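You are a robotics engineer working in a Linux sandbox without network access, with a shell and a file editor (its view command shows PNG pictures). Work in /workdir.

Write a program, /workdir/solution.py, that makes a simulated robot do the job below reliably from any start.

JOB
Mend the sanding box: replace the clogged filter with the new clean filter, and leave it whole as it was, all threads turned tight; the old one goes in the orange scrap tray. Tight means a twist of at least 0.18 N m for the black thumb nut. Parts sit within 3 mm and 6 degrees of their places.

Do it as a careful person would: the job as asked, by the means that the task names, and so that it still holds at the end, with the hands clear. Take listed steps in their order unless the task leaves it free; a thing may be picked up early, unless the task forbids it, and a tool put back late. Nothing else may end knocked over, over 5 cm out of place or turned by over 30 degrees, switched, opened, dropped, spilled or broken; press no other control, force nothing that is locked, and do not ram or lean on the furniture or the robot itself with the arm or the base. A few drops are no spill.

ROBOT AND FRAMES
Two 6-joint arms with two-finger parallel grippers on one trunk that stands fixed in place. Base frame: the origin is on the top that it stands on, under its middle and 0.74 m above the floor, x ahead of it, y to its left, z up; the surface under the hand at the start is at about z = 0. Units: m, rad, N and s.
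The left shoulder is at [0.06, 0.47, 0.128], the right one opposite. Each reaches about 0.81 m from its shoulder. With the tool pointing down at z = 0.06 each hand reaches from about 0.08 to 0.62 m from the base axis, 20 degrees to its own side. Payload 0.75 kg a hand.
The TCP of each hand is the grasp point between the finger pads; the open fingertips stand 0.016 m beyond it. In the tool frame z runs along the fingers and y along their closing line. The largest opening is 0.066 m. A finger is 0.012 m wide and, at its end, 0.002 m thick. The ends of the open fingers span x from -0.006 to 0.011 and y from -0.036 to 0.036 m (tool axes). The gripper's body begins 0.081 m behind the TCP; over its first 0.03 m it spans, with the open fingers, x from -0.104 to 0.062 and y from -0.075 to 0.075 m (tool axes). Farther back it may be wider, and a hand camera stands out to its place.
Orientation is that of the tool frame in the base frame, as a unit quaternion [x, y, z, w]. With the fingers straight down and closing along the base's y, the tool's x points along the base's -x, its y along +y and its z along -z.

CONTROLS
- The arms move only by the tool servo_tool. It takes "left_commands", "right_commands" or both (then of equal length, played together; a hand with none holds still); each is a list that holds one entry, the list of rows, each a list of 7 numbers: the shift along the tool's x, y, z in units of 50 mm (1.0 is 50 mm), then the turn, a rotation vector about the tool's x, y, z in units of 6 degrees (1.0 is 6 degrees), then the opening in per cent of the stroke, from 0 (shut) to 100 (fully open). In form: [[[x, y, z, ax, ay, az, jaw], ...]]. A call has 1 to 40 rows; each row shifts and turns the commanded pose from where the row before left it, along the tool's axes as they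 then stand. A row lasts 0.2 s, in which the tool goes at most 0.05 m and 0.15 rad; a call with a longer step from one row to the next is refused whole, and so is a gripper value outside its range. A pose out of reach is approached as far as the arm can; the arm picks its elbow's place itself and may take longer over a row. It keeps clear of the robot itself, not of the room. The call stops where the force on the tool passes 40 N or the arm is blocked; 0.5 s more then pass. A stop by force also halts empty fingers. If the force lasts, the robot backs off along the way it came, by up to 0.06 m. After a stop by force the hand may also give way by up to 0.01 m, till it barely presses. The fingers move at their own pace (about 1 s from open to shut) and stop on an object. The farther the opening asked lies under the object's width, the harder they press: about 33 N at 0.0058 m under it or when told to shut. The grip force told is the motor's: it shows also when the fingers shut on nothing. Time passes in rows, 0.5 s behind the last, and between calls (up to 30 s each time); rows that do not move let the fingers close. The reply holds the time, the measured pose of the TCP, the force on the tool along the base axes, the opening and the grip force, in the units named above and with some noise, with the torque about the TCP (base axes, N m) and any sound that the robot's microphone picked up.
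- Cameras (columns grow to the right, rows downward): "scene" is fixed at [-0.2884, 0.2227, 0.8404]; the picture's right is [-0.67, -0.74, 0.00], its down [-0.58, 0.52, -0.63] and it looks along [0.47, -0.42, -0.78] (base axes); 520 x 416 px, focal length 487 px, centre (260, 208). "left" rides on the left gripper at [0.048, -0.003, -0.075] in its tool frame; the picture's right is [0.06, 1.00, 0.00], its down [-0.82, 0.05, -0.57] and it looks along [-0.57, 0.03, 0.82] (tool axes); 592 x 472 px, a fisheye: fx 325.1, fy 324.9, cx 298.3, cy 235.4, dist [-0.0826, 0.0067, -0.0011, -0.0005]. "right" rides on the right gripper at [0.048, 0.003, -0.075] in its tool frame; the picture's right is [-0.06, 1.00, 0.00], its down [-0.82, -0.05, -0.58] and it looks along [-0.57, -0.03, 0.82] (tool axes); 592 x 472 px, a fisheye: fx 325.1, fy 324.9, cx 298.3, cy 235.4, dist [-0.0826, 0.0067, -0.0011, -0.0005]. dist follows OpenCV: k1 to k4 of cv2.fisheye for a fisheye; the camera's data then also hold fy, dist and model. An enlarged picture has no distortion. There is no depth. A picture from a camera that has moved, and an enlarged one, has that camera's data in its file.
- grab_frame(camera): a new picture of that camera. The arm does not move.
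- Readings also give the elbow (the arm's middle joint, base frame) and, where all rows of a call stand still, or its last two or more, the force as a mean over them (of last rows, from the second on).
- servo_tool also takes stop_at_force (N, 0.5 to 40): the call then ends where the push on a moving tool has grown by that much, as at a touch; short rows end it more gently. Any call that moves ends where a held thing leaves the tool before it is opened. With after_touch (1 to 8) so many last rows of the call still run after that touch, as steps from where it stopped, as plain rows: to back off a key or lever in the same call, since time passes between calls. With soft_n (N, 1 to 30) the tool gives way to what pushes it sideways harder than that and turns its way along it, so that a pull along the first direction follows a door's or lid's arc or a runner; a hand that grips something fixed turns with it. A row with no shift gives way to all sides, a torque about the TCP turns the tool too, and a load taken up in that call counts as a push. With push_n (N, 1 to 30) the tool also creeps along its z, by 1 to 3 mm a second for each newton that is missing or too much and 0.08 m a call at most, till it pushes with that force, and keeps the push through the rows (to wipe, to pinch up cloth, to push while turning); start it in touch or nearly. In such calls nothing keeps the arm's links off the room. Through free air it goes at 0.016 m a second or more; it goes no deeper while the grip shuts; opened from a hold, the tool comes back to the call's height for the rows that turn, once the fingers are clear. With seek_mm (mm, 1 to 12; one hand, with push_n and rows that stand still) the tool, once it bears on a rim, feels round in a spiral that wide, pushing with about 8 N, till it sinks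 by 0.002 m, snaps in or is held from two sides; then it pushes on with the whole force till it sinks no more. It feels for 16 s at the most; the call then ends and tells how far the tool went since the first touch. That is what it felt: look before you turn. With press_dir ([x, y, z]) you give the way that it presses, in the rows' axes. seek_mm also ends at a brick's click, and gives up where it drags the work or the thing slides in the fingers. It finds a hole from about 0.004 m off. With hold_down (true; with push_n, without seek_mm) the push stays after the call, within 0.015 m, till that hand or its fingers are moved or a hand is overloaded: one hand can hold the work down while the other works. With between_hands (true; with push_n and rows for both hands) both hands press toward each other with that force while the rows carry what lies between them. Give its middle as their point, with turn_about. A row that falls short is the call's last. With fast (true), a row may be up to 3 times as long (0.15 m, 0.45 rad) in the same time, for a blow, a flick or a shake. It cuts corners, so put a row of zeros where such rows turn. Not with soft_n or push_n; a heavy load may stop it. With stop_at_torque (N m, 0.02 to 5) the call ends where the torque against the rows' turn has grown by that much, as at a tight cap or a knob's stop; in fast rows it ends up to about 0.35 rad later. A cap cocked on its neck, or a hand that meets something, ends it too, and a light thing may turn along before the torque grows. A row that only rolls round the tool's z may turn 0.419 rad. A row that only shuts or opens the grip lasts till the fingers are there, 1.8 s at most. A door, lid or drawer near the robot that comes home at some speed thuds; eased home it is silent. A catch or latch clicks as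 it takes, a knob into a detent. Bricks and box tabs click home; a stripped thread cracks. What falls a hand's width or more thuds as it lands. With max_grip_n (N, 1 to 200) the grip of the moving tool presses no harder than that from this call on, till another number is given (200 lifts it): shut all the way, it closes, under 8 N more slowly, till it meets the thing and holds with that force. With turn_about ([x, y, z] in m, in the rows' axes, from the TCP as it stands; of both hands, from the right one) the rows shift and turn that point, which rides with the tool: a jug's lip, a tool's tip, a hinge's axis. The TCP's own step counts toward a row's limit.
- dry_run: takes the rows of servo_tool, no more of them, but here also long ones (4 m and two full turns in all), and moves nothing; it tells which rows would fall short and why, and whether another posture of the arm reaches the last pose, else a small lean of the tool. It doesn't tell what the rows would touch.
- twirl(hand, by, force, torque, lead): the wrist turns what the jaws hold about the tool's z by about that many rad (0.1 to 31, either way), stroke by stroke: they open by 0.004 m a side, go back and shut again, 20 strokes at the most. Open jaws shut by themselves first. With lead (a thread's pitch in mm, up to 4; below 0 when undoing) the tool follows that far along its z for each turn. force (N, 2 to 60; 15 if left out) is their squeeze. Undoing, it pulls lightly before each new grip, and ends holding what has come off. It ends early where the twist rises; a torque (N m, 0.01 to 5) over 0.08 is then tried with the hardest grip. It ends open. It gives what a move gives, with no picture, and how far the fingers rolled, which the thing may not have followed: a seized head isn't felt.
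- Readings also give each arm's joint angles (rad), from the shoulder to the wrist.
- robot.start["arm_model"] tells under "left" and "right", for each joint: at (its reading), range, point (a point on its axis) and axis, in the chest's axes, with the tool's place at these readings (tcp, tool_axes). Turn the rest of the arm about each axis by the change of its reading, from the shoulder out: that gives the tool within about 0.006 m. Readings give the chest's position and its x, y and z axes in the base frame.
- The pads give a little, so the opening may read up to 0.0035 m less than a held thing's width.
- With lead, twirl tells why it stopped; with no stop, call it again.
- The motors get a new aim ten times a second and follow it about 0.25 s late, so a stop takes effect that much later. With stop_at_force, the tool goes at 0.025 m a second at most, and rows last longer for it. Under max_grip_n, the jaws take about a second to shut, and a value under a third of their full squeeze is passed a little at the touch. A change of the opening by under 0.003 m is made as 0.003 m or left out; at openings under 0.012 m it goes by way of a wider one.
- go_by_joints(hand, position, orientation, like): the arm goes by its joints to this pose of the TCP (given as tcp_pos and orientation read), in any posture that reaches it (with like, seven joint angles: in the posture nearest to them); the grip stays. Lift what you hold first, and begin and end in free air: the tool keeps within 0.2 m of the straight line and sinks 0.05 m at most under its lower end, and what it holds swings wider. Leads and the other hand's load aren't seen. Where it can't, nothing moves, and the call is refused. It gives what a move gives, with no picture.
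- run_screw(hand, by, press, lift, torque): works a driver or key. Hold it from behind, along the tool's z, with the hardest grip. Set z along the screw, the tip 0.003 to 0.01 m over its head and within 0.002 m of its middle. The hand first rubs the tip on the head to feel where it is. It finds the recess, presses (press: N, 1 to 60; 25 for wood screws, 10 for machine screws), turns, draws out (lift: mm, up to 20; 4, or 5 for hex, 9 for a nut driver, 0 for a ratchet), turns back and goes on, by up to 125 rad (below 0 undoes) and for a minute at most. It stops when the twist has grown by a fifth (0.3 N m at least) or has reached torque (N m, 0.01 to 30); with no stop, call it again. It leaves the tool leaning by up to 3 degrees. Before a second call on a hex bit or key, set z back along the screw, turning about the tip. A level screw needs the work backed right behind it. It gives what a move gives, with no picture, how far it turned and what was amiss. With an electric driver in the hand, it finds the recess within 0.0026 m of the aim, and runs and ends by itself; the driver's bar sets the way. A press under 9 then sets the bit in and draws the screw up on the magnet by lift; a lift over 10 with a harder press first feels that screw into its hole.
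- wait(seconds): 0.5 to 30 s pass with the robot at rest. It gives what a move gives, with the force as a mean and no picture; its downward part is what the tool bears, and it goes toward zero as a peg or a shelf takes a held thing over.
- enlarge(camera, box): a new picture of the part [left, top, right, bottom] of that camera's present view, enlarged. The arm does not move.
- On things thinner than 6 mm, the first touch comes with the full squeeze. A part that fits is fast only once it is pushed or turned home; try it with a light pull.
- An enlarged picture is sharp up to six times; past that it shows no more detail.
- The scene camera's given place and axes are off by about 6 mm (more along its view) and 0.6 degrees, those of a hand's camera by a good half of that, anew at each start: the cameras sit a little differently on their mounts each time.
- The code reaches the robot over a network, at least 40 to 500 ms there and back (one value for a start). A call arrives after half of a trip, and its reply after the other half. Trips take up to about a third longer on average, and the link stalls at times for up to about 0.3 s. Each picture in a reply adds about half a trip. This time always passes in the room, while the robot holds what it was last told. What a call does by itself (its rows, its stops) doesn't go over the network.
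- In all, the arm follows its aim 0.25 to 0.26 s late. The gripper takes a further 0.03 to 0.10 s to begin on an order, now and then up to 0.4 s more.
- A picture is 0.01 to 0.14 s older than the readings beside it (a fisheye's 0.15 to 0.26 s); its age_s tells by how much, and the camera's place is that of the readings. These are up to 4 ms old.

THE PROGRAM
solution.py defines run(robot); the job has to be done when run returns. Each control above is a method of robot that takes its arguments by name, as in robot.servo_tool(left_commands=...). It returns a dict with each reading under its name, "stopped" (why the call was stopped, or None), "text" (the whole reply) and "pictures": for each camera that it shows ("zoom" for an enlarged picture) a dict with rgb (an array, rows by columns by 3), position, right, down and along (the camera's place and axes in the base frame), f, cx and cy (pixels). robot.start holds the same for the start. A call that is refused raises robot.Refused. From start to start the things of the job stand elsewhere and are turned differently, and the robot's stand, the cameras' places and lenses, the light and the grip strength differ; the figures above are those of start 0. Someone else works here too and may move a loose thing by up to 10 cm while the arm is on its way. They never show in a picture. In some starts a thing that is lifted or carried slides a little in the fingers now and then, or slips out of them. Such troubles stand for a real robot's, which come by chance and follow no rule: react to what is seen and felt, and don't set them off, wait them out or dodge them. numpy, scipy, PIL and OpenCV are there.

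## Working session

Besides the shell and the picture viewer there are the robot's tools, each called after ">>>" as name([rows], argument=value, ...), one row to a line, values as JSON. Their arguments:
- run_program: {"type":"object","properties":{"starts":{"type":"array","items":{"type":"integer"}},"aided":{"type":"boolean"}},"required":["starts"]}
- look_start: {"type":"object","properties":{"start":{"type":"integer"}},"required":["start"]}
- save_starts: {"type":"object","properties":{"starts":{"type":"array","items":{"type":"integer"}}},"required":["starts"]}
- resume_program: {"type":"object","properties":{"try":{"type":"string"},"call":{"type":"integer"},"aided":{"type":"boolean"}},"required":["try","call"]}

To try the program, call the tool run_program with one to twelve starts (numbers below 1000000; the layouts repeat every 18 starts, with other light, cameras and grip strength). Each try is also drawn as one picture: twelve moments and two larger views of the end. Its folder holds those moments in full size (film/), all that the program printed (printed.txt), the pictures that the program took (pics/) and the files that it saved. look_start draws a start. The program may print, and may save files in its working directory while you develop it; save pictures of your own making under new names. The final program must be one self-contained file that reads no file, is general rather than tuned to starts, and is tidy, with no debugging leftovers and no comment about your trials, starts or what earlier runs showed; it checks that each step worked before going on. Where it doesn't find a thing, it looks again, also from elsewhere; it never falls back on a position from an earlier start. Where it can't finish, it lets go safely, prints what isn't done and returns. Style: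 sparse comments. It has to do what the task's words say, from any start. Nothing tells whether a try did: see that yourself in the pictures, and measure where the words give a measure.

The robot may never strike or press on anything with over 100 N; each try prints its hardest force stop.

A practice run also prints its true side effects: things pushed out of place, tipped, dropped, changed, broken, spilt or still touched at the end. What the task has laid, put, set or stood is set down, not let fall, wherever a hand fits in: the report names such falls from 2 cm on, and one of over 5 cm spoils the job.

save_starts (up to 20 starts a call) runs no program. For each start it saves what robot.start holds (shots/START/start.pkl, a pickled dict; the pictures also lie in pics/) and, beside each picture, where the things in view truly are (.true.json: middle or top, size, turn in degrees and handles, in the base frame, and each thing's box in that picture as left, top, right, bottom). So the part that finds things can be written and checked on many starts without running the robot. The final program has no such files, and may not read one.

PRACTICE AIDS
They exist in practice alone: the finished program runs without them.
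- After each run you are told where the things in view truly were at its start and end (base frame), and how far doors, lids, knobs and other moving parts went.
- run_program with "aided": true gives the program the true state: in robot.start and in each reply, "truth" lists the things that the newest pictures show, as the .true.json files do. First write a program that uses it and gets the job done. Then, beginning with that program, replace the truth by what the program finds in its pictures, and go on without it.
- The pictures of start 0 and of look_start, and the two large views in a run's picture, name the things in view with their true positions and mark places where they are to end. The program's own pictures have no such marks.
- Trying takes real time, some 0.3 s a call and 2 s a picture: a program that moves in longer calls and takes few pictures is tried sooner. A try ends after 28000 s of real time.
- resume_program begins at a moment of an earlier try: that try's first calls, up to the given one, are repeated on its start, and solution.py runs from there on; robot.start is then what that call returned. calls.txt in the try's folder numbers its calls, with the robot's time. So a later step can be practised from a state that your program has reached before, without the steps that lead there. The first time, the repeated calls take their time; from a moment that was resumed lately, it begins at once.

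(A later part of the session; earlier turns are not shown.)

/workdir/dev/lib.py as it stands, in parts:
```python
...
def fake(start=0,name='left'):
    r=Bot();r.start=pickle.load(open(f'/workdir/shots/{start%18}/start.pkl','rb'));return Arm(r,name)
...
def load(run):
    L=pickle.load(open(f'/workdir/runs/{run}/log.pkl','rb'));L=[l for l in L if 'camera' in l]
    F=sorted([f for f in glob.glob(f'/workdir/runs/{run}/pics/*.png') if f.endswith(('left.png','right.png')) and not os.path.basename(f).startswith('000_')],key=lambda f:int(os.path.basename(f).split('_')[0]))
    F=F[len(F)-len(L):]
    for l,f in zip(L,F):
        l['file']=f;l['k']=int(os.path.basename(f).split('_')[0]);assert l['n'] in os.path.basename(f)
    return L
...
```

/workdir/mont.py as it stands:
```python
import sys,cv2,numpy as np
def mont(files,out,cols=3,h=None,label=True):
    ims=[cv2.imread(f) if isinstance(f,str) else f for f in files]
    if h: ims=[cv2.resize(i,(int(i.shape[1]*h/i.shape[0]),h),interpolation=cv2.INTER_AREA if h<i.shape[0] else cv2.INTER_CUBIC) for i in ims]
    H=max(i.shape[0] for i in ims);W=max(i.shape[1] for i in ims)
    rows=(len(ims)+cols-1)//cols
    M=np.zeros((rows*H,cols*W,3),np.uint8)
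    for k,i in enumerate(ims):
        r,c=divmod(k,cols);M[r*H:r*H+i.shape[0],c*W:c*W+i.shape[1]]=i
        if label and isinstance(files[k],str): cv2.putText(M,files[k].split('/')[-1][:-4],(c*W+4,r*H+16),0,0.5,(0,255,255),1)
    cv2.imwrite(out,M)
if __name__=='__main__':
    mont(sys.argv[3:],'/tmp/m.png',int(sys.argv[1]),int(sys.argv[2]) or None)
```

>>> run_program(starts=[15,6,8,9,11,12,13,16,17,20], aided=true)

```text
start 15: the program ran to its end; ended at 906 s after 627 calls; force stops 0; side effects: none; picture: runs/019_start15/film.png
truly, at the start (base frame, m): clean filter middle [0.196, -0.301, 0.03], turned -175.0 degrees; slatted grille middle [0.16, -0.045, 0.095], turned -90.0 degrees; black thumb nut middle [0.16, 0.033, 0.094], turned -90.0 degrees; black thumb nut middle [0.16, -0.123, 0.094], turned -90.0 degrees; clogged filter middle [0.16, -0.045, 0.062], turned -90.0 degrees; scrap tray top [0.185, 0.155, 0.014], turned -90.0 degrees; sanding box middle [0.175, -0.045, 0.056], turned -90.0 degrees; repair board middle [0.21, -0.045, 0.005], turned -90.0 degrees; orange scrap tray middle [0.185, 0.155, 0.023], turned -90.0 degrees; sanding box leaflet middle [0.524, -0.146, 0.133], turned -98.0 degrees
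truly, at the end (base frame, m): clean filter middle [0.16, -0.044, 0.062], turned -90.0 degrees; slatted grille middle [0.16, -0.044, 0.095], turned -90.0 degrees; black thumb nut middle [0.3, 0.047, 0.018], turned -145.0 degrees; black thumb nut middle [0.303, -0.132, 0.018], turned -147.0 degrees; clogged filter middle [0.184, 0.158, 0.034], turned 0.0 degrees; scrap tray top [0.185, 0.155, 0.014], turned -90.0 degrees; orange scrap tray middle [0.185, 0.155, 0.023], turned -90.0 degrees; sanding box middle [0.175, -0.044, 0.056], turned -90.0 degrees; repair board middle [0.21, -0.045, 0.005], turned -90.0 degrees; sanding box leaflet middle [0.524, -0.146, 0.133], turned -98.0 degrees; folded blue t-shirt middle [0.31, 0.653, 0.031], turned -89.0 degrees
Trying again: the grille slipped out of the fingers.
Trying again: the clogged filter slipped out of the fingers.
Trying again: the clean filter slipped out of the fingers.
Trying again: the grille slipped out of the fingers.
The sanding box is mended.

start 6: the program ran to its end; ended at 1161 s after 639 calls; force stops 0; side effects: none; picture: runs/019_start6/film.png
truly, at the start (base frame, m): clean filter middle [0.098, -0.294, 0.03], turned 144.0 degrees; slatted grille middle [0.16, -0.045, 0.095], turned -90.0 degrees; black thumb nut middle [0.16, 0.033, 0.094], turned -90.0 degrees; black thumb nut middle [0.16, -0.123, 0.094], turned -90.0 degrees; clogged filter middle [0.16, -0.045, 0.062], turned -90.0 degrees; scrap tray top [0.185, 0.155, 0.014], turned -90.0 degrees; sanding box middle [0.175, -0.045, 0.056], turned -90.0 degrees; folded blue t-shirt middle [0.31, 0.653, 0.031], turned -89.0 degrees; repair board middle [0.21, -0.045, 0.005], turned -90.0 degrees; folded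 blue t-shirt middle [0.313, 0.657, 0.01], turned -91.0 degrees; sanding box leaflet middle [0.494, -0.038, 0.133], turned -98.0 degrees
truly, at the end (base frame, m): clean filter middle [0.16, -0.046, 0.062], turned 90.0 degrees; slatted grille middle [0.161, -0.045, 0.095], turned -90.0 degrees; black thumb nut middle [0.3, 0.045, 0.018], turned -143.0 degrees; black thumb nut middle [0.3, -0.135, 0.018], turned -145.0 degrees; clogged filter middle [0.185, 0.154, 0.034], turned 0.0 degrees; scrap tray top [0.185, 0.155, 0.014], turned -90.0 degrees; orange scrap tray middle [0.185, 0.155, 0.023], turned -90.0 degrees; sanding box middle [0.175, -0.045, 0.056], turned -90.0 degrees; repair board middle [0.21, -0.045, 0.005], turned -90.0 degrees; folded blue t-shirt middle [0.31, 0.653, 0.031], turned -89.0 degrees; folded blue t-shirt middle [0.313, 0.657, 0.01], turned -91.0 degrees; sanding box leaflet middle [0.494, -0.038, 0.133], turned -98.0 degrees
Trying again: the clogged filter slipped out of the fingers.
Trying again: the grille slipped out of the fingers.
Trying again: the grille slipped out of the fingers.
The sanding box is mended.

start 8: the program ran to its end; ended at 652 s after 409 calls; force stops 0; side effects: none; picture: runs/019_start8/film.png
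truly, at the start (base frame, m): clean filter middle [0.138, -0.323, 0.03], turned -50.0 degrees; slatted grille middle [0.16, -0.045, 0.095], turned -90.0 degrees; black thumb nut middle [0.16, 0.033, 0.094], turned -90.0 degrees; black thumb nut middle [0.16, -0.123, 0.094], turned -90.0 degrees; clogged filter middle [0.16, -0.045, 0.062], turned -90.0 degrees; scrap tray top [0.185, 0.155, 0.014], turned -90.0 degrees; sanding box middle [0.175, -0.045, 0.056], turned -90.0 degrees; sanding box leaflet middle [0.491, 0.037, 0.133], turned -91.0 degrees; repair board middle [0.21, -0.045, 0.005], turned -90.0 degrees; orange scrap tray middle [0.185, 0.155, 0.023], turned -90.0 degrees
truly, at the end (base frame, m): clean filter middle [0.138, -0.323, 0.03], turned -50.0 degrees; slatted grille middle [0.272, 0.328, 0.011], turned -3.0 degrees; black thumb nut middle [0.301, 0.045, 0.018], turned -142.0 degrees; black thumb nut middle [0.306, -0.134, 0.018], turned -141.0 degrees; clogged filter middle [0.153, -0.018, 0.104], turned -84.0 degrees; scrap tray top [0.185, 0.155, 0.014], turned -90.0 degrees; orange scrap tray middle [0.185, 0.155, 0.023], turned -90.0 degrees; sanding box middle [0.175, -0.045, 0.056], turned -90.0 degrees; repair board middle [0.21, -0.045, 0.005], turned -90.0 degrees; folded blue t-shirt middle [0.31, 0.653, 0.031], turned -89.0 degrees; folded blue t-shirt middle [0.313, 0.657, 0.01], turned -91.0 degrees; sanding box leaflet middle [0.491, 0.037, 0.133], turned -91.0 degrees
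Trying again: the clogged filter slipped out of the fingers.
Trying again: the left hand falls short of its aim.
Trying again: the left hand falls short of its aim.
Trying again: the left hand falls short of its aim.
Trying again: the left hand falls short of its aim.
Stopping: the left hand falls short of its aim.
Not done: putting the clogged filter in the tray, fitting the clean filter, fitting the grille.

start 9: the program ran to its end; ended at 898 s after 599 calls; force stops 0; side effects: sander filter old was dropped, not set down; picture: runs/019_start9/film.png
truly, at the start (base frame, m): clean filter middle [0.114, -0.312, 0.03], turned -40.0 degrees; slatted grille middle [0.16, -0.045, 0.095], turned -90.0 degrees; black thumb nut middle [0.16, 0.033, 0.094], turned -90.0 degrees; black thumb nut middle [0.16, -0.123, 0.094], turned -90.0 degrees; clogged filter middle [0.16, -0.045, 0.062], turned -90.0 degrees; scrap tray top [0.185, 0.155, 0.014], turned -90.0 degrees; sanding box middle [0.175, -0.045, 0.056], turned -90.0 degrees; repair board middle [0.21, -0.045, 0.005], turned -90.0 degrees; orange scrap tray middle [0.185, 0.155, 0.023], turned -90.0 degrees; sanding box leaflet middle [0.526, -0.003, 0.133], turned -99.0 degrees
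truly, at the end (base frame, m): clean filter middle [0.16, -0.045, 0.062], turned -90.0 degrees; slatted grille middle [0.16, -0.045, 0.095], turned -90.0 degrees; black thumb nut middle [0.303, 0.044, 0.018], turned -144.0 degrees; black thumb nut middle [0.297, -0.135, 0.018], turned -146.0 degrees; clogged filter middle [0.184, 0.152, 0.034], turned 0.0 degrees; scrap tray top [0.185, 0.155, 0.014], turned -90.0 degrees; orange scrap tray middle [0.185, 0.155, 0.023], turned -90.0 degrees; sanding box middle [0.175, -0.045, 0.056], turned -90.0 degrees; repair board middle [0.21, -0.045, 0.005], turned -90.0 degrees; sanding box leaflet middle [0.526, -0.003, 0.133], turned -99.0 degrees
Trying again: the clogged filter slipped out of the fingers.
Trying again: the clean filter slipped out of the fingers.
Trying again: the grille slipped out of the fingers.
The sanding box is mended.

start 11: the program ran to its end; ended at 588 s after 430 calls; force stops 0; side effects: none; picture: runs/019_start11/film.png
truly, at the start (base frame, m): clean filter middle [0.126, -0.231, 0.03], turned 24.0 degrees; slatted grille middle [0.16, -0.045, 0.095], turned -90.0 degrees; black thumb nut middle [0.16, 0.033, 0.094], turned -90.0 degrees; black thumb nut middle [0.16, -0.123, 0.094], turned -90.0 degrees; clogged filter middle [0.16, -0.045, 0.062], turned -90.0 degrees; scrap tray top [0.185, 0.155, 0.014], turned -90.0 degrees; sanding box leaflet middle [0.496, -0.017, 0.133], turned -92.0 degrees; orange scrap tray middle [0.185, 0.155, 0.023], turned -90.0 degrees; sanding box middle [0.175, -0.045, 0.056], turned -90.0 degrees; repair board middle [0.21, -0.045, 0.005], turned -90.0 degrees
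truly, at the end (base frame, m): clean filter middle [0.154, -0.063, 0.102], turned 85.0 degrees; slatted grille middle [0.271, 0.325, 0.011], turned 1.0 degrees; black thumb nut middle [0.301, 0.045, 0.018], turned -142.0 degrees; black thumb nut middle [0.303, -0.134, 0.018], turned -148.0 degrees; clogged filter middle [0.186, 0.158, 0.034], turned 1.0 degrees; scrap tray top [0.185, 0.155, 0.014], turned -90.0 degrees; orange scrap tray middle [0.185, 0.155, 0.023], turned -90.0 degrees; sanding box middle [0.175, -0.045, 0.056], turned -90.0 degrees; repair board middle [0.21, -0.045, 0.005], turned -90.0 degrees; folded blue t-shirt middle [0.31, 0.653, 0.031], turned -89.0 degrees; folded blue t-shirt middle [0.313, 0.657, 0.01], turned -91.0 degrees; sanding box leaflet middle [0.496, -0.017, 0.133], turned -92.0 degrees
Trying again: the clogged filter slipped out of the fingers.
Trying again: the clean filter slipped out of the fingers.
Trying again: the right hand falls short of its aim.
Trying again: the right hand falls short of its aim.
Trying again: the right hand falls short of its aim.
Trying again: the right hand falls short of its aim.
Stopping: the right hand falls short of its aim.
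Not done: fitting the clean filter, fitting the grille.

start 12: the program ran to its end; ended at 870 s after 645 calls; force stops 0; side effects: none; picture: runs/019_start12/film.png
truly, at the start (base frame, m): clean filter middle [0.081, -0.206, 0.03], turned 166.0 degrees; slatted grille middle [0.16, -0.045, 0.095], turned -90.0 degrees; black thumb nut middle [0.16, 0.033, 0.094], turned -90.0 degrees; black thumb nut middle [0.16, -0.123, 0.094], turned -90.0 degrees; clogged filter middle [0.16, -0.045, 0.062], turned -90.0 degrees; scrap tray top [0.185, 0.155, 0.014], turned -90.0 degrees; sanding box middle [0.175, -0.045, 0.056], turned -90.0 degrees; repair board middle [0.21, -0.045, 0.005], turned -90.0 degrees; sanding box leaflet middle [0.499, -0.078, 0.133], turned -97.0 degrees; orange scrap tray middle [0.185, 0.155, 0.023], turned -90.0 degrees
truly, at the end (base frame, m): clean filter middle [0.16, -0.045, 0.062], turned 90.0 degrees; slatted grille middle [0.16, -0.044, 0.095], turned -90.0 degrees; black thumb nut middle [0.3, 0.044, 0.018], turned -143.0 degrees; black thumb nut middle [0.296, -0.135, 0.018], turned -136.0 degrees; clogged filter middle [0.183, 0.154, 0.034], turned 0.0 degrees; scrap tray top [0.185, 0.155, 0.014], turned -90.0 degrees; orange scrap tray middle [0.185, 0.155, 0.023], turned -90.0 degrees; sanding box middle [0.175, -0.045, 0.056], turned -90.0 degrees; repair board middle [0.21, -0.045, 0.005], turned -90.0 degrees; folded blue t-shirt middle [0.31, 0.653, 0.031], turned -89.0 degrees; sanding box leaflet middle [0.499, -0.078, 0.133], turned -97.0 degrees; folded blue t-shirt middle [0.313, 0.657, 0.01], turned -91.0 degrees
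Trying again: the grille slipped out of the fingers.
Trying again: the clogged filter slipped out of the fingers.
Trying again: the clean filter slipped out of the fingers.
Trying again: lost sight of the clean filter.
The sanding box is mended.

start 13: the program ran to its end; ended at 838 s after 501 calls; force stops 0; side effects: sander filter old was dropped, not set down; picture: runs/019_start13/film.png
truly, at the start (base frame, m): clean filter middle [0.077, -0.198, 0.029], turned -26.0 degrees; slatted grille middle [0.16, 0.005, 0.095], turned -90.0 degrees; black thumb nut middle [0.16, 0.083, 0.094], turned -90.0 degrees; black thumb nut middle [0.16, -0.073, 0.094], turned -90.0 degrees; clogged filter middle [0.16, 0.005, 0.062], turned -90.0 degrees; scrap tray top [0.185, 0.205, 0.014], turned -90.0 degrees; sanding box leaflet middle [0.502, -0.101, 0.133], turned -79.0 degrees; orange scrap tray middle [0.185, 0.205, 0.023], turned -90.0 degrees; sanding box middle [0.175, 0.005, 0.056], turned -90.0 degrees; repair board middle [0.21, 0.005, 0.005], turned -90.0 degrees
truly, at the end (base frame, m): clean filter middle [0.071, -0.108, 0.047], turned -40.0 degrees; slatted grille middle [0.302, 0.492, 0.011], turned -2.0 degrees; black thumb nut middle [0.303, 0.096, 0.018], turned -140.0 degrees; black thumb nut middle [0.299, -0.084, 0.018], turned -141.0 degrees; clogged filter middle [0.185, 0.205, 0.034], turned -1.0 degrees; scrap tray top [0.185, 0.205, 0.014], turned -90.0 degrees; orange scrap tray middle [0.185, 0.205, 0.023], turned -90.0 degrees; sanding box leaflet middle [0.502, -0.101, 0.133], turned -79.0 degrees; sanding box middle [0.175, 0.005, 0.056], turned -90.0 degrees; repair board middle [0.21, 0.005, 0.005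], turned -90.0 degrees; folded blue t-shirt middle [0.31, 0.703, 0.031], turned -89.0 degrees; folded blue t-shirt middle [0.313, 0.707, 0.01], turned -91.0 degrees
Trying again: the grille slipped out of the fingers.
Trying again: the clogged filter slipped out of the fingers.
Trying again: the left hand was stopped.
Trying again: the clean filter slipped out of the fingers.
Stopping: the clean filter lies so that it cannot be gripped.
Not done: fitting the clean filter, fitting the grille.

start 16: the program ran to its end; ended at 987 s after 668 calls; force stops 0; side effects: sander filter old was dropped, not set down; picture: runs/019_start16/film.png
truly, at the start (base frame, m): clean filter middle [0.167, -0.268, 0.03], turned -44.0 degrees; slatted grille middle [0.16, -0.045, 0.095], turned -90.0 degrees; black thumb nut middle [0.16, 0.033, 0.094], turned -90.0 degrees; black thumb nut middle [0.16, -0.123, 0.094], turned -90.0 degrees; clogged filter middle [0.16, -0.045, 0.062], turned -90.0 degrees; scrap tray top [0.185, 0.155, 0.014], turned -90.0 degrees; sanding box middle [0.175, -0.045, 0.056], turned -90.0 degrees; sanding box leaflet middle [0.474, -0.086, 0.133], turned -92.0 degrees; repair board middle [0.21, -0.045, 0.005], turned -90.0 degrees; orange scrap tray middle [0.185, 0.155, 0.023], turned -90.0 degrees
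truly, at the end (base frame, m): clean filter middle [0.16, -0.044, 0.062], turned -90.0 degrees; slatted grille middle [0.16, -0.045, 0.095], turned -90.0 degrees; black thumb nut middle [0.299, 0.044, 0.018], turned -136.0 degrees; black thumb nut middle [0.3, -0.135, 0.018], turned -143.0 degrees; clogged filter middle [0.184, 0.154, 0.034], turned 1.0 degrees; scrap tray top [0.185, 0.155, 0.014], turned -90.0 degrees; orange scrap tray middle [0.185, 0.155, 0.023], turned -90.0 degrees; sanding box middle [0.175, -0.045, 0.056], turned -90.0 degrees; repair board middle [0.21, -0.045, 0.005], turned -90.0 degrees; sanding box leaflet middle [0.474, -0.086, 0.133], turned -92.0 degrees; folded blue t-shirt middle [0.31, 0.653, 0.031], turned -89.0 degrees; folded blue t-shirt middle [0.313, 0.657, 0.01], turned -91.0 degrees
Trying again: the grille slipped out of the fingers.
Trying again: the clogged filter slipped out of the fingers.
Trying again: the clean filter slipped out of the fingers.
Trying again: the clean filter slipped out of the fingers.
Trying again: the grille slipped out of the fingers.
The sanding box is mended.

start 17: the program ran to its end; ended at 784 s after 555 calls; force stops 0; side effects: none; picture: runs/019_start17/film.png
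truly, at the start (base frame, m): clean filter middle [0.106, -0.297, 0.03], turned 138.0 degrees; slatted grille middle [0.16, -0.045, 0.095], turned -90.0 degrees; black thumb nut middle [0.16, 0.033, 0.094], turned -90.0 degrees; black thumb nut middle [0.16, -0.123, 0.094], turned -90.0 degrees; clogged filter middle [0.16, -0.045, 0.062], turned -90.0 degrees; scrap tray top [0.185, 0.155, 0.014], turned -90.0 degrees; folded blue t-shirt middle [0.31, 0.653, 0.031], turned -89.0 degrees; folded blue t-shirt middle [0.313, 0.657, 0.01], turned -91.0 degrees; sanding box middle [0.175, -0.045, 0.056], turned -90.0 degrees; repair board middle [0.21, -0.045, 0.005], turned -90.0 degrees
truly, at the end (base frame, m): clean filter middle [0.161, -0.044, 0.062], turned 90.0 degrees; slatted grille middle [0.161, -0.045, 0.095], turned -90.0 degrees; black thumb nut middle [0.302, 0.043, 0.018], turned -140.0 degrees; black thumb nut middle [0.299, -0.134, 0.018], turned -139.0 degrees; clogged filter middle [0.185, 0.158, 0.034], turned 1.0 degrees; scrap tray top [0.185, 0.155, 0.014], turned -90.0 degrees; orange scrap tray middle [0.185, 0.155, 0.023], turned -90.0 degrees; sanding box middle [0.175, -0.045, 0.056], turned -90.0 degrees; repair board middle [0.21, -0.045, 0.005], turned -90.0 degrees; folded blue t-shirt middle [0.31, 0.653, 0.031], turned -89.0 degrees; folded blue t-shirt middle [0.313, 0.657, 0.01], turned -91.0 degrees; sanding box leaflet middle [0.513, 0.043, 0.133], turned -81.0 degrees
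Trying again: the grille slipped out of the fingers.
Trying again: the clogged filter slipped out of the fingers.
Trying again: the grille slipped out of the fingers.
The sanding box is mended.

start 20: the program ran to its end; ended at 652 s after 390 calls; force stops 0; side effects: none; picture: runs/019_start20/film.png
truly, at the start (base frame, m): clean filter middle [0.095, -0.295, 0.03], turned -145.0 degrees; slatted grille middle [0.16, -0.045, 0.095], turned -90.0 degrees; black thumb nut middle [0.16, 0.033, 0.094], turned -90.0 degrees; black thumb nut middle [0.16, -0.123, 0.094], turned -90.0 degrees; clogged filter middle [0.16, -0.045, 0.062], turned -90.0 degrees; scrap tray top [0.185, 0.155, 0.014], turned -90.0 degrees; folded blue t-shirt middle [0.31, 0.653, 0.031], turned -89.0 degrees; folded blue t-shirt middle [0.313, 0.657, 0.01], turned -91.0 degrees; sanding box leaflet middle [0.52, -0.134, 0.133], turned -102.0 degrees; sanding box middle [0.175, -0.045, 0.056], turned -90.0 degrees; repair board middle [0.21, -0.045, 0.005], turned -90.0 degrees; orange scrap tray middle [0.185, 0.155, 0.023], turned -90.0 degrees
truly, at the end (base frame, m): clean filter middle [0.095, -0.295, 0.03], turned -145.0 degrees; slatted grille middle [0.27, 0.325, 0.011], turned -2.0 degrees; black thumb nut middle [0.299, 0.044, 0.018], turned -146.0 degrees; black thumb nut middle [0.299, -0.138, 0.018], turned -145.0 degrees; clogged filter middle [0.153, -0.02, 0.103], turned -84.0 degrees; scrap tray top [0.185, 0.155, 0.014], turned -90.0 degrees; orange scrap tray middle [0.185, 0.155, 0.023], turned -90.0 degrees; sanding box middle [0.175, -0.045, 0.056], turned -90.0 degrees; sanding box leaflet middle [0.52, -0.134, 0.133], turned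 -102.0 degrees; repair board middle [0.21, -0.045, 0.005], turned -90.0 degrees; folded blue t-shirt middle [0.31, 0.653, 0.031], turned -89.0 degrees
Trying again: the clogged filter slipped out of the fingers.
Trying again: the left hand falls short of its aim.
Trying again: the left hand falls short of its aim.
Trying again: the left hand falls short of its aim.
Trying again: the left hand falls short of its aim.
Stopping: the left hand falls short of its aim.
Not done: putting the clogged filter in the tray, fitting the clean filter, fitting the grille.
```

```bash
cd /workdir; for s in 8 11 20; do awk '/DROP cl/{n=NR} {a[NR]=$0} END{for(i=n;i<=n+8;i++)print a[i]}' runs/019_start$s/notes.txt | cut -c1-210; tail -22 runs/019_start$s/trace.txt | head -8 | cut -c1-220; echo; done; awk '/DROP clogged/{p=1} p' runs/019_start13/notes.txt | cut -c1-220
```

```text
313 480 DROP clogged filter [170.5  57.8 165.6]
314 481 MISHAP the clogged filter slipped out of the fingers
320 489 l sees tray 0.88 282 [180.25 157.97  32.93] 1.27 tilt 0.49 err [ 0.25 -3.08 -1.2 ]
322 494 l sees clogged filter 0.65 324 [148.81 -19.39 104.44] -86.37 tilt 25.62 err [ 0.25 -3.08 -1.2 ] TRUE [([0.153, -0.018, 0.104], -84.0, 26)]
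329 518 MISHAP the left hand falls short of its aim
336 527 l sees tray 0.87 282 [180.36 157.87  32.87] 1.24 tilt 0.52 err [ 0.25 -3.08 -1.2 ]
338 532 l sees clogged filter 0.69 332 [149.   -16.22 102.48] -86.53 tilt 25.74 err [ 0.25 -3.08 -1.2 ] TRUE [([0.153, -0.018, 0.104], -84.0, 26)]
340 549 l sees clogged filter 0.84 238 [151.96 -15.37 100.53] -87.5 tilt 26.24 err [ 0.25 -3.08 -1.2 ] TRUE [([0.153, -0.018, 0.104], -84.0, 26)]
347 558 MISHAP the left hand falls short of its aim
384 611.8 l step [133.5 -26.5 177.3] miss [ 0.2   1.3  -2.4   0.82 -0.32 -0.05] lead [-1. 17. -7. -2.  2. -2.] F [-0.1  7.9 -2.9] op 37.4
385 613.3 l step [132.2 -27.8 190.4] miss [-1.1  -0.    0.7  -0.04  0.11 -0.25] lead [-3. 17. -7.  2.  2. -2.] F [-0.4  8.9 -3.4] op 37.4
386 614.7 l step [132.2 -28.  198.7] miss [-1.1  -0.2  -1.   -0.01  0.12 -0.41] lead [-5. 17. -7. -2.  2. -2.] F [-0.1  8.3 -4.1] op 37.4
387 618.0 l step [149.3 157.5 165.7] miss [-0.75 -0.68  5.7  -0.6   0.12  0.44] lead [ -2. -17.   7.   2.  -2.  -2.] F [ 1.4 -4.   0.6] op 65.5
388 619.3 l step [151.1 160.  157.6] miss [ 1.05  1.82 -2.4   0.22 -0.1   0.01] lead [ 2. 17.  7. -2. -2. -2.] F [0.4 0.2 2.2] op 65.5
390 623.5 l step [119.3 -54.9 186.7] miss [ 1.48  2.41 -4.29  0.56 -0.16 -1.69] lead [ 2. 17. -7.  7.  2.  2.] F [-1.3  8.8 -3.3] op 65.5
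391 624.7 l step [118.8 -55.9 187.7] miss [ 0.98  1.41 -3.29  0.48  0.08 -1.85] lead [ 4. 17. -7.  2.  2.  6.] F [-1.1  8.3 -2.6] op 65.5
393 626.8 l step [128.6 -40.5 173.9] miss [ -1.41 -17.01  10.24  -4.18   9.96  -0.18] lead [  2. -17.   7.  -2.  -2.   2.] F [ 1.  -9.2  2.2] op 25.6

360 492 DROP clean filter [170.7 -41.3 154.8]
361 493 MISHAP the clean filter slipped out of the fingers
367 500 r sees clean filter 0.73 334 [164.94 -66.24 100.89] -92.1 tilt 27.01 err [2.21 4.66 1.51] TRUE [([0.154, -0.063, 0.102], 85.0, 26)]
371 520 r sees clean filter 0.85 244 [161.54 -60.21 100.21] -92.25 tilt 25.66 err [2.21 4.66 1.51] TRUE [([0.154, -0.063, 0.102], 85.0, 26)]
378 527 MISHAP the right hand falls short of its aim
389 540 MISHAP the right hand falls short of its aim
399 550 MISHAP the right hand falls short of its aim
409 562 MISHAP the right hand falls short of its aim
419 572 MISHAP the right hand falls short of its aim
406 558.6 r step [132.3  -0.9 197.2] miss [4.83 0.04 5.75 0.14 0.22 1.08] lead [  2. -17.   7.  -7.  -2.   2.] F [1.6 7.3 1.4] op 65.5
407 559.5 r step [132.3  -0.9 195.8] miss [4.83 0.04 4.35 0.14 0.22 1.08] lead [  6. -19.   7.  -7.  -2.   6.] F [0.5 7.1 2.1] op 65.5
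408 560.5 r step [131.8  -1.4 194.5] miss [ 4.33 -0.46  3.05  0.14  0.22  1.08] lead [  6. -17.   7.  -7.  -2.   2.] F [0.8 8.4 1.9] op 65.5
409 561.5 r step [130.9  -1.4 194.3] miss [ 3.43 -0.46  2.85  0.07  0.46  1.33] lead [ 6. 17. 10. -7. -7.  6.] F [0.2 1.1 2.5] op 65.5
411 563.5 r step [130.4  -1.1 203.8] miss [-0.3   0.3  -0.2  -0.15  0.15  0.33] lead [ 1. 17. -7. -4.  2. -2.] F [-0.9 -5.9 -1.6] op 65.5
412 565.0 r step [130.3  -1.4 214.6] miss [-0.4  -0.    0.6  -0.    0.16  0.  ] lead [ 1. 17. -7. -7.  2.  2.] F [-1.9 -6.4 -2.4] op 65.5
413 566.2 r step [130.4  -2.3 224. ] miss [-0.3  -0.9  -0.   -0.09  0.25 -0.15] lead [ 2. 17. -7. -7.  2. -4.] F [-0.8 -6.5 -3. ] op 65.5
414 567.4 r step [131.4  -0.6 208.6] miss [ 3.93  0.34 17.15 -0.09  0.3   1.25] lead [  6. -17.   7.  -2.  -2.   2.] F [1.2 7.5 3.1] op 65.5

301 449 DROP clogged filter [163.4  31.6 165.9]
302 450 MISHAP the clogged filter slipped out of the fingers
308 458 l sees tray 0.82 282 [178.18 151.57  34.77] 0.87 tilt 0.94 err [ 2.01 -3.05 -2.47]
310 462 l sees clogged filter 0.7 326 [146.81 -25.24 104.4 ] -86.67 tilt 25.76 err [ 2.01 -3.05 -2.47] TRUE [([0.153, -0.02, 0.103], -84.0, 26)]
317 485 MISHAP the left hand falls short of its aim
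323 498 l sees tray 0.83 282 [178.66 151.08  34.96] 1.06 tilt 0.96 err [ 2.01 -3.05 -2.47]
326 503 l sees clogged filter 0.72 333 [146.5  -23.43 104.98] -86.92 tilt 25.84 err [ 2.01 -3.05 -2.47] TRUE [([0.153, -0.02, 0.103], -84.0, 26)]
333 525 MISHAP the left hand falls short of its aim
339 533 l sees tray 0.82 282 [178.3  150.64  34.68] 0.5 tilt 0.95 err [ 2.01 -3.05 -2.47]
364 598.5 l step [115.8 -54.7 193.9] miss [ 4.25  1.48 -1.48 -0.   -0.04 -3.47] lead [  6.  21. -10.   2.   7.   2.] F [-0.4  0.1  0.6] op 65.6
366 600.6 l step [119.7 -52.7 204.9] miss [ 3.5   2.    1.   -0.    0.16  0.33] lead [ 6. 17. -7. -1.  2.  5.] F [-0.1  9.3 -4.5] op 65.6
367 601.9 l step [119.2 -54.6 213.6] miss [ 3.    0.1  -0.3  -0.16  0.16  0.16] lead [ 2. 17. -7. -6.  2.  2.] F [-0.8  9.2 -3.5] op 65.6
368 603.4 l step [116.6 -53.8 223.5] miss [ 0.4   0.9  -0.4   0.09  0.08 -0.32] lead [ 2. 17. -7. -7.  2.  6.] F [-1.7  9.3 -4.8] op 65.6
369 606.7 l step [142.1 150.5 162.3] miss [-5.05 -1.19  2.3  -0.53  0.38  0.41] lead [ -2. -17.   7.   2.  -2.  -2.] F [ 0.8 -5.   0.7] op 65.6
370 607.8 l step [148.2 153.  159.3] miss [ 1.05  1.31 -0.7   0.17  0.15 -0.26] lead [-2. 17. -9. -2.  2. -2.] F [-1.   3.  -1.7] op 65.6
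372 611.7 l step [147.6  77.9 227.2] miss [ 1.07  1.67 -2.8   0.21 -0.3   0.29] lead [ 2. 17. -7. -2.  2. -2.] F [-1.8  4.9 -1.6] op 65.6
374 628.2 l step [111.4 -56.  197.1] miss [ 0.27 -0.06  1.    0.18 -0.02 -4.2 ] lead [ 2. 17. -7.  2.  2.  2.] F [-0.8  9.4 -2.8] op 65.6

335 556 DROP clogged filter [185.7 210.2 166.8]
336 558 MISHAP the clogged filter slipped out of the fingers
342 566 l sees tray 0.85 282 [184.74 207.58  34.29] 1.25 tilt 0.8 err [-0.76 -1.74  5.67]
344 570 l sees clogged filter 0.86 317 [184.09 192.1   45.12] 172.06 tilt 18.15 err [-0.76 -1.74  5.67] TRUE [([0.183, 0.193, 0.043], -9.0, 18)]
346 586 l sees clogged filter 0.8 308 [183.37 195.43  43.32] 172.51 tilt 19.39 err [-0.76 -1.74  5.67] TRUE [([0.183, 0.193, 0.043], -9.0, 18)]
349 590 l sees clogged filter 0.91 196 [185.7  192.89  43.81] 172.49 tilt 19.56 err [-0.76 -1.74  5.67]
352 594 l sees clogged filter 0.91 195 [184.97 193.79  43.38] 172.61 tilt 19.39 err [-0.76 -1.74  5.67]
355 597 l sees clogged filter 0.86 175 [184.45 194.46  43.41] 172.68 tilt 19.43 err [-0.76 -1.74  5.67]
356 599 l grips clogged filter 6.9 [-0.54  0.65  1.69 -0.5   0.86 -0.03]
366 617 l feels clogged filter 0.71 174 [-0.54 -0.   -2.74  0.34 -1.55 -0.01]
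367 620 left stopped stopped in row 9 (left hand): the force on the tool changed by as much as was asked; the commanded pose now lies on the row's line, as far along as the tool got
367 620 MISHAP the left hand was stopped
375 633 l feels clogged filter 0.63 178 [-0.43 -0.1  -2.71 -0.07 -1.69  0.01]
391 654 l lowered clogged filter [ 0.07 -0.29  1.43 -0.    0.02 -0.07] aim -1.15 [-1.3 -0.2  8.6] [([0.441, 0.459, 0.022], -2.0, 2)]
398 663 l sees clogged filter 0.65 248 [442.41 456.65  20.24] -0.34 tilt 1.98 err [-0.76 -1.74  5.67]
403 674 l sees tray 0.87 282 [184.29 207.32  34.31] 1.25 tilt 0.7 err [-0.76 -1.74  5.67]
406 681 l sees clogged filter 0.72 316 [443.54 454.31  20.42] -0.57 tilt 1.92 err [-0.76 -1.74  5.67]
411 690 l sees clogged filter 0.65 255 [442.49 456.57  20.19] -0.38 tilt 1.88 err [-0.76 -1.74  5.67]
414 694 l sees clogged filter 0.66 225 [442.12 457.68  20.32] -0.26 tilt 1.96 err [-0.76 -1.74  5.67]
419 700 l sees clogged filter 0.65 209 [442.08 458.55  20.2 ] -0.18 tilt 2.14 err [-0.76 -1.74  5.67]
420 702 l grips clogged filter 6.9 [ 2.56 -0.89  0.6  -0.26  0.52 -0.21]
429 718 l feels clogged filter 0.84 177 [ 1.78 -0.03  1.81  0.04 -0.49 -0.02]
439 733 l lowered clogged filter [ 0.73 -0.33  0.11 -0.35 -0.23  0.04] aim 0.1 [ 1.5 -0.9 11. ] [([0.185, 0.205, 0.033], -1.0, 0)]
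446 742 l sees clogged filter 0.92 229 [185.17 206.63  33.11] 1.04 tilt 0.56 err [-0.76 -1.74  5.67]
447 742 l sees tray 0.67 139 [184.98 206.94  33.67] 1.61 tilt 0.95 err [-0.76 -1.74  5.67]
447 742 check clogged filter [ 0.18 -0.3  -0.06] 0.46 -0.57
449 747 ===== fitting the clean filter
452 753 r sees box 0.81 324 [154.24   6.35  81.53] 90.89 tilt 0.5 err [-1.07 -1.02  2.19]
455 757 r sees box 0.77 216 [155.85   6.59  81.07] 90.7 tilt 0.27 err [-0.94 -1.5   2.18]
457 759 r sees box 0.75 207 [155.61   6.14  81.41] 90.56 tilt 0.03 err [-1.04 -1.25  2.19]
461 765 r sees clean filter 0.92 303 [  69.58 -196.5    28.87] 154.92 tilt 8.85 err [-1.01 -1.25  2.19]
464 769 r sees clean filter 0.94 223 [  69.6  -197.48   27.63] 154.67 tilt 8.94 err [-1.01 -1.25  2.19]
466 772 r sees clean filter 0.92 196 [  70.22 -197.79   27.61] 154.49 tilt 8.97 err [-1.01 -1.25  2.19]
469 775 r sees clean filter 0.9 186 [  70.38 -197.31   27.83] 154.42 tilt 8.97 err [-1.01 -1.25  2.19]
470 777 r grips clean filter 6.8 [0.69 0.32 0.3  0.19 0.12 0.02]
476 788 DROP clean filter [115.1 -75.7 156.5]
477 789 MISHAP the clean filter slipped out of the fingers
484 799 r sees clean filter 0.67 245 [  64.46 -106.54   44.76] -34.43 tilt 55.23 err [-1.01 -1.25  2.19] TRUE [([0.071, -0.108, 0.047], -40.0, 55)]
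488 816 r sees clean filter 0.76 247 [  63.34 -107.57   45.55] -34.72 tilt 55.28 err [-1.01 -1.25  2.19] TRUE [([0.071, -0.108, 0.047], -40.0, 55)]
488 816 GIVE UP the clean filter lies so that it cannot be gripped
```

```bash
cd /workdir; for s in 9 16; do awk '/DROP clogged/{p=1} /=====.*fitting the clean/{p=0} p' runs/019_start$s/notes.txt | cut -c1-210; echo; done; python3 - <<'E'
exec(open('dev/lib.py').read())
a=fake(0,'left');print(a.limits, a.shoulder)
F=[]
for s in (8,11,13):
    L=load(f'019_start{s}');F+=[L[-2]['file'],L[-1]['file']]
os.system('python3 mont.py 3 400 '+' '.join(F))
E
```

```text
307 454 DROP clogged filter [191.6 160.6 162.4]
308 455 MISHAP the clogged filter slipped out of the fingers
314 463 l sees tray 0.89 282 [188.8  161.4   30.49] 0.4 tilt 0.35 err [-1.98  0.43  2.64]
316 466 l sees clogged filter 0.84 317 [188.09 153.09  30.69] -1.12 tilt 0.66 err [-1.98  0.43  2.64] TRUE [([0.187, 0.148, 0.034], -2.0, 0)]
318 481 l sees clogged filter 0.94 315 [190.19 153.93  29.45] -0.9 tilt 0.28 err [-1.98  0.43  2.64] TRUE [([0.187, 0.148, 0.034], -2.0, 0)]
321 484 l sees clogged filter 0.9 255 [189.51 154.76  29.23] -1.12 tilt 0.58 err [-1.98  0.43  2.64]
323 487 l sees clogged filter 0.89 240 [190.43 154.85  30.2 ] -1.18 tilt 0.59 err [-1.98  0.43  2.64]
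325 488 l sees clogged filter 0.86 215 [190.51 155.12  29.84] -1.22 tilt 0.51 err [-1.98  0.43  2.64]
326 490 l grips clogged filter 6.8 [ 0.5   0.52  1.12 -0.23 -0.16 -0.3 ]
332 497 l feels clogged filter 0.92 175 [-0.04 -0.04  2.78 -0.29  0.22 -0.12]
343 511 l lowered clogged filter [-0.86 -1.31  1.36 -0.19 -0.16 -0.05] aim -1.42 [-0.5  1.5 10.5] [([0.184, 0.153, 0.033], 0.0, 0)]
350 519 l sees clogged filter 0.94 246 [187.77 159.72  30.77] 0.33 tilt 0.56 err [-1.98  0.43  2.64]
351 519 l sees tray 0.65 142 [188.51 162.26  30.96] 0.4 tilt 0.26 err [-1.98  0.43  2.64]
351 519 check clogged filter [-0.74 -2.54  0.31] 0.57 -0.07

374 552 DROP clogged filter [188.3 150.5 165.6]
375 553 MISHAP the clogged filter slipped out of the fingers
381 561 l sees tray 0.85 282 [183.64 151.02  29.59] -0.35 tilt 0.48 err [ 0.34  2.9  -1.17]
383 565 l sees clogged filter 0.92 316 [187.49 148.93  32.35] 170.54 tilt 0.62 err [ 0.34  2.9  -1.17] TRUE [([0.185, 0.149, 0.034], -9.0, 0)]
386 581 l sees clogged filter 0.94 315 [184.99 144.52  31.17] 170.86 tilt 0.39 err [ 0.34  2.9  -1.17] TRUE [([0.185, 0.149, 0.034], -9.0, 0)]
389 585 l sees clogged filter 0.94 246 [184.62 145.88  28.07] 170.34 tilt 0.71 err [ 0.34  2.9  -1.17]
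391 587 l sees clogged filter 0.93 217 [184.41 145.45  29.91] 170.1 tilt 0.65 err [ 0.34  2.9  -1.17]
393 589 l sees clogged filter 0.89 197 [183.89 145.35  30.35] 169.98 tilt 0.63 err [ 0.34  2.9  -1.17]
394 590 l grips clogged filter 6.8 [ 0.32 -0.03  1.43  0.14  0.09  0.23]
400 598 l feels clogged filter 0.92 153 [ 1.11 -0.01  3.16  0.17 -0.03  0.08]
409 608 l lowered clogged filter [-0.04 -1.45  2.96 -0.56 -0.02  0.19] aim 1.54 [ 0.3 -1.9 15.4] [([0.184, 0.154, 0.033], 1.0, 0)]
416 616 l sees clogged filter 0.93 230 [183.88 149.79  31.25] 0.11 tilt 0.68 err [ 0.34  2.9  -1.17]
417 616 l sees tray 0.62 136 [185.27 151.35  31.39] -0.77 tilt 0.45 err [ 0.34  2.9  -1.17]
417 616 check clogged filter [-1.4  -1.57  0.36] 0.32 0.87

[[-3.05  3.05]
 [-1.82  1.22]
 [ 0.03  3.11]
 [-3.05  3.05]
 [-1.83  2.2 ]
 [-3.05  3.05]] [0.06 0.47 0.13]
```

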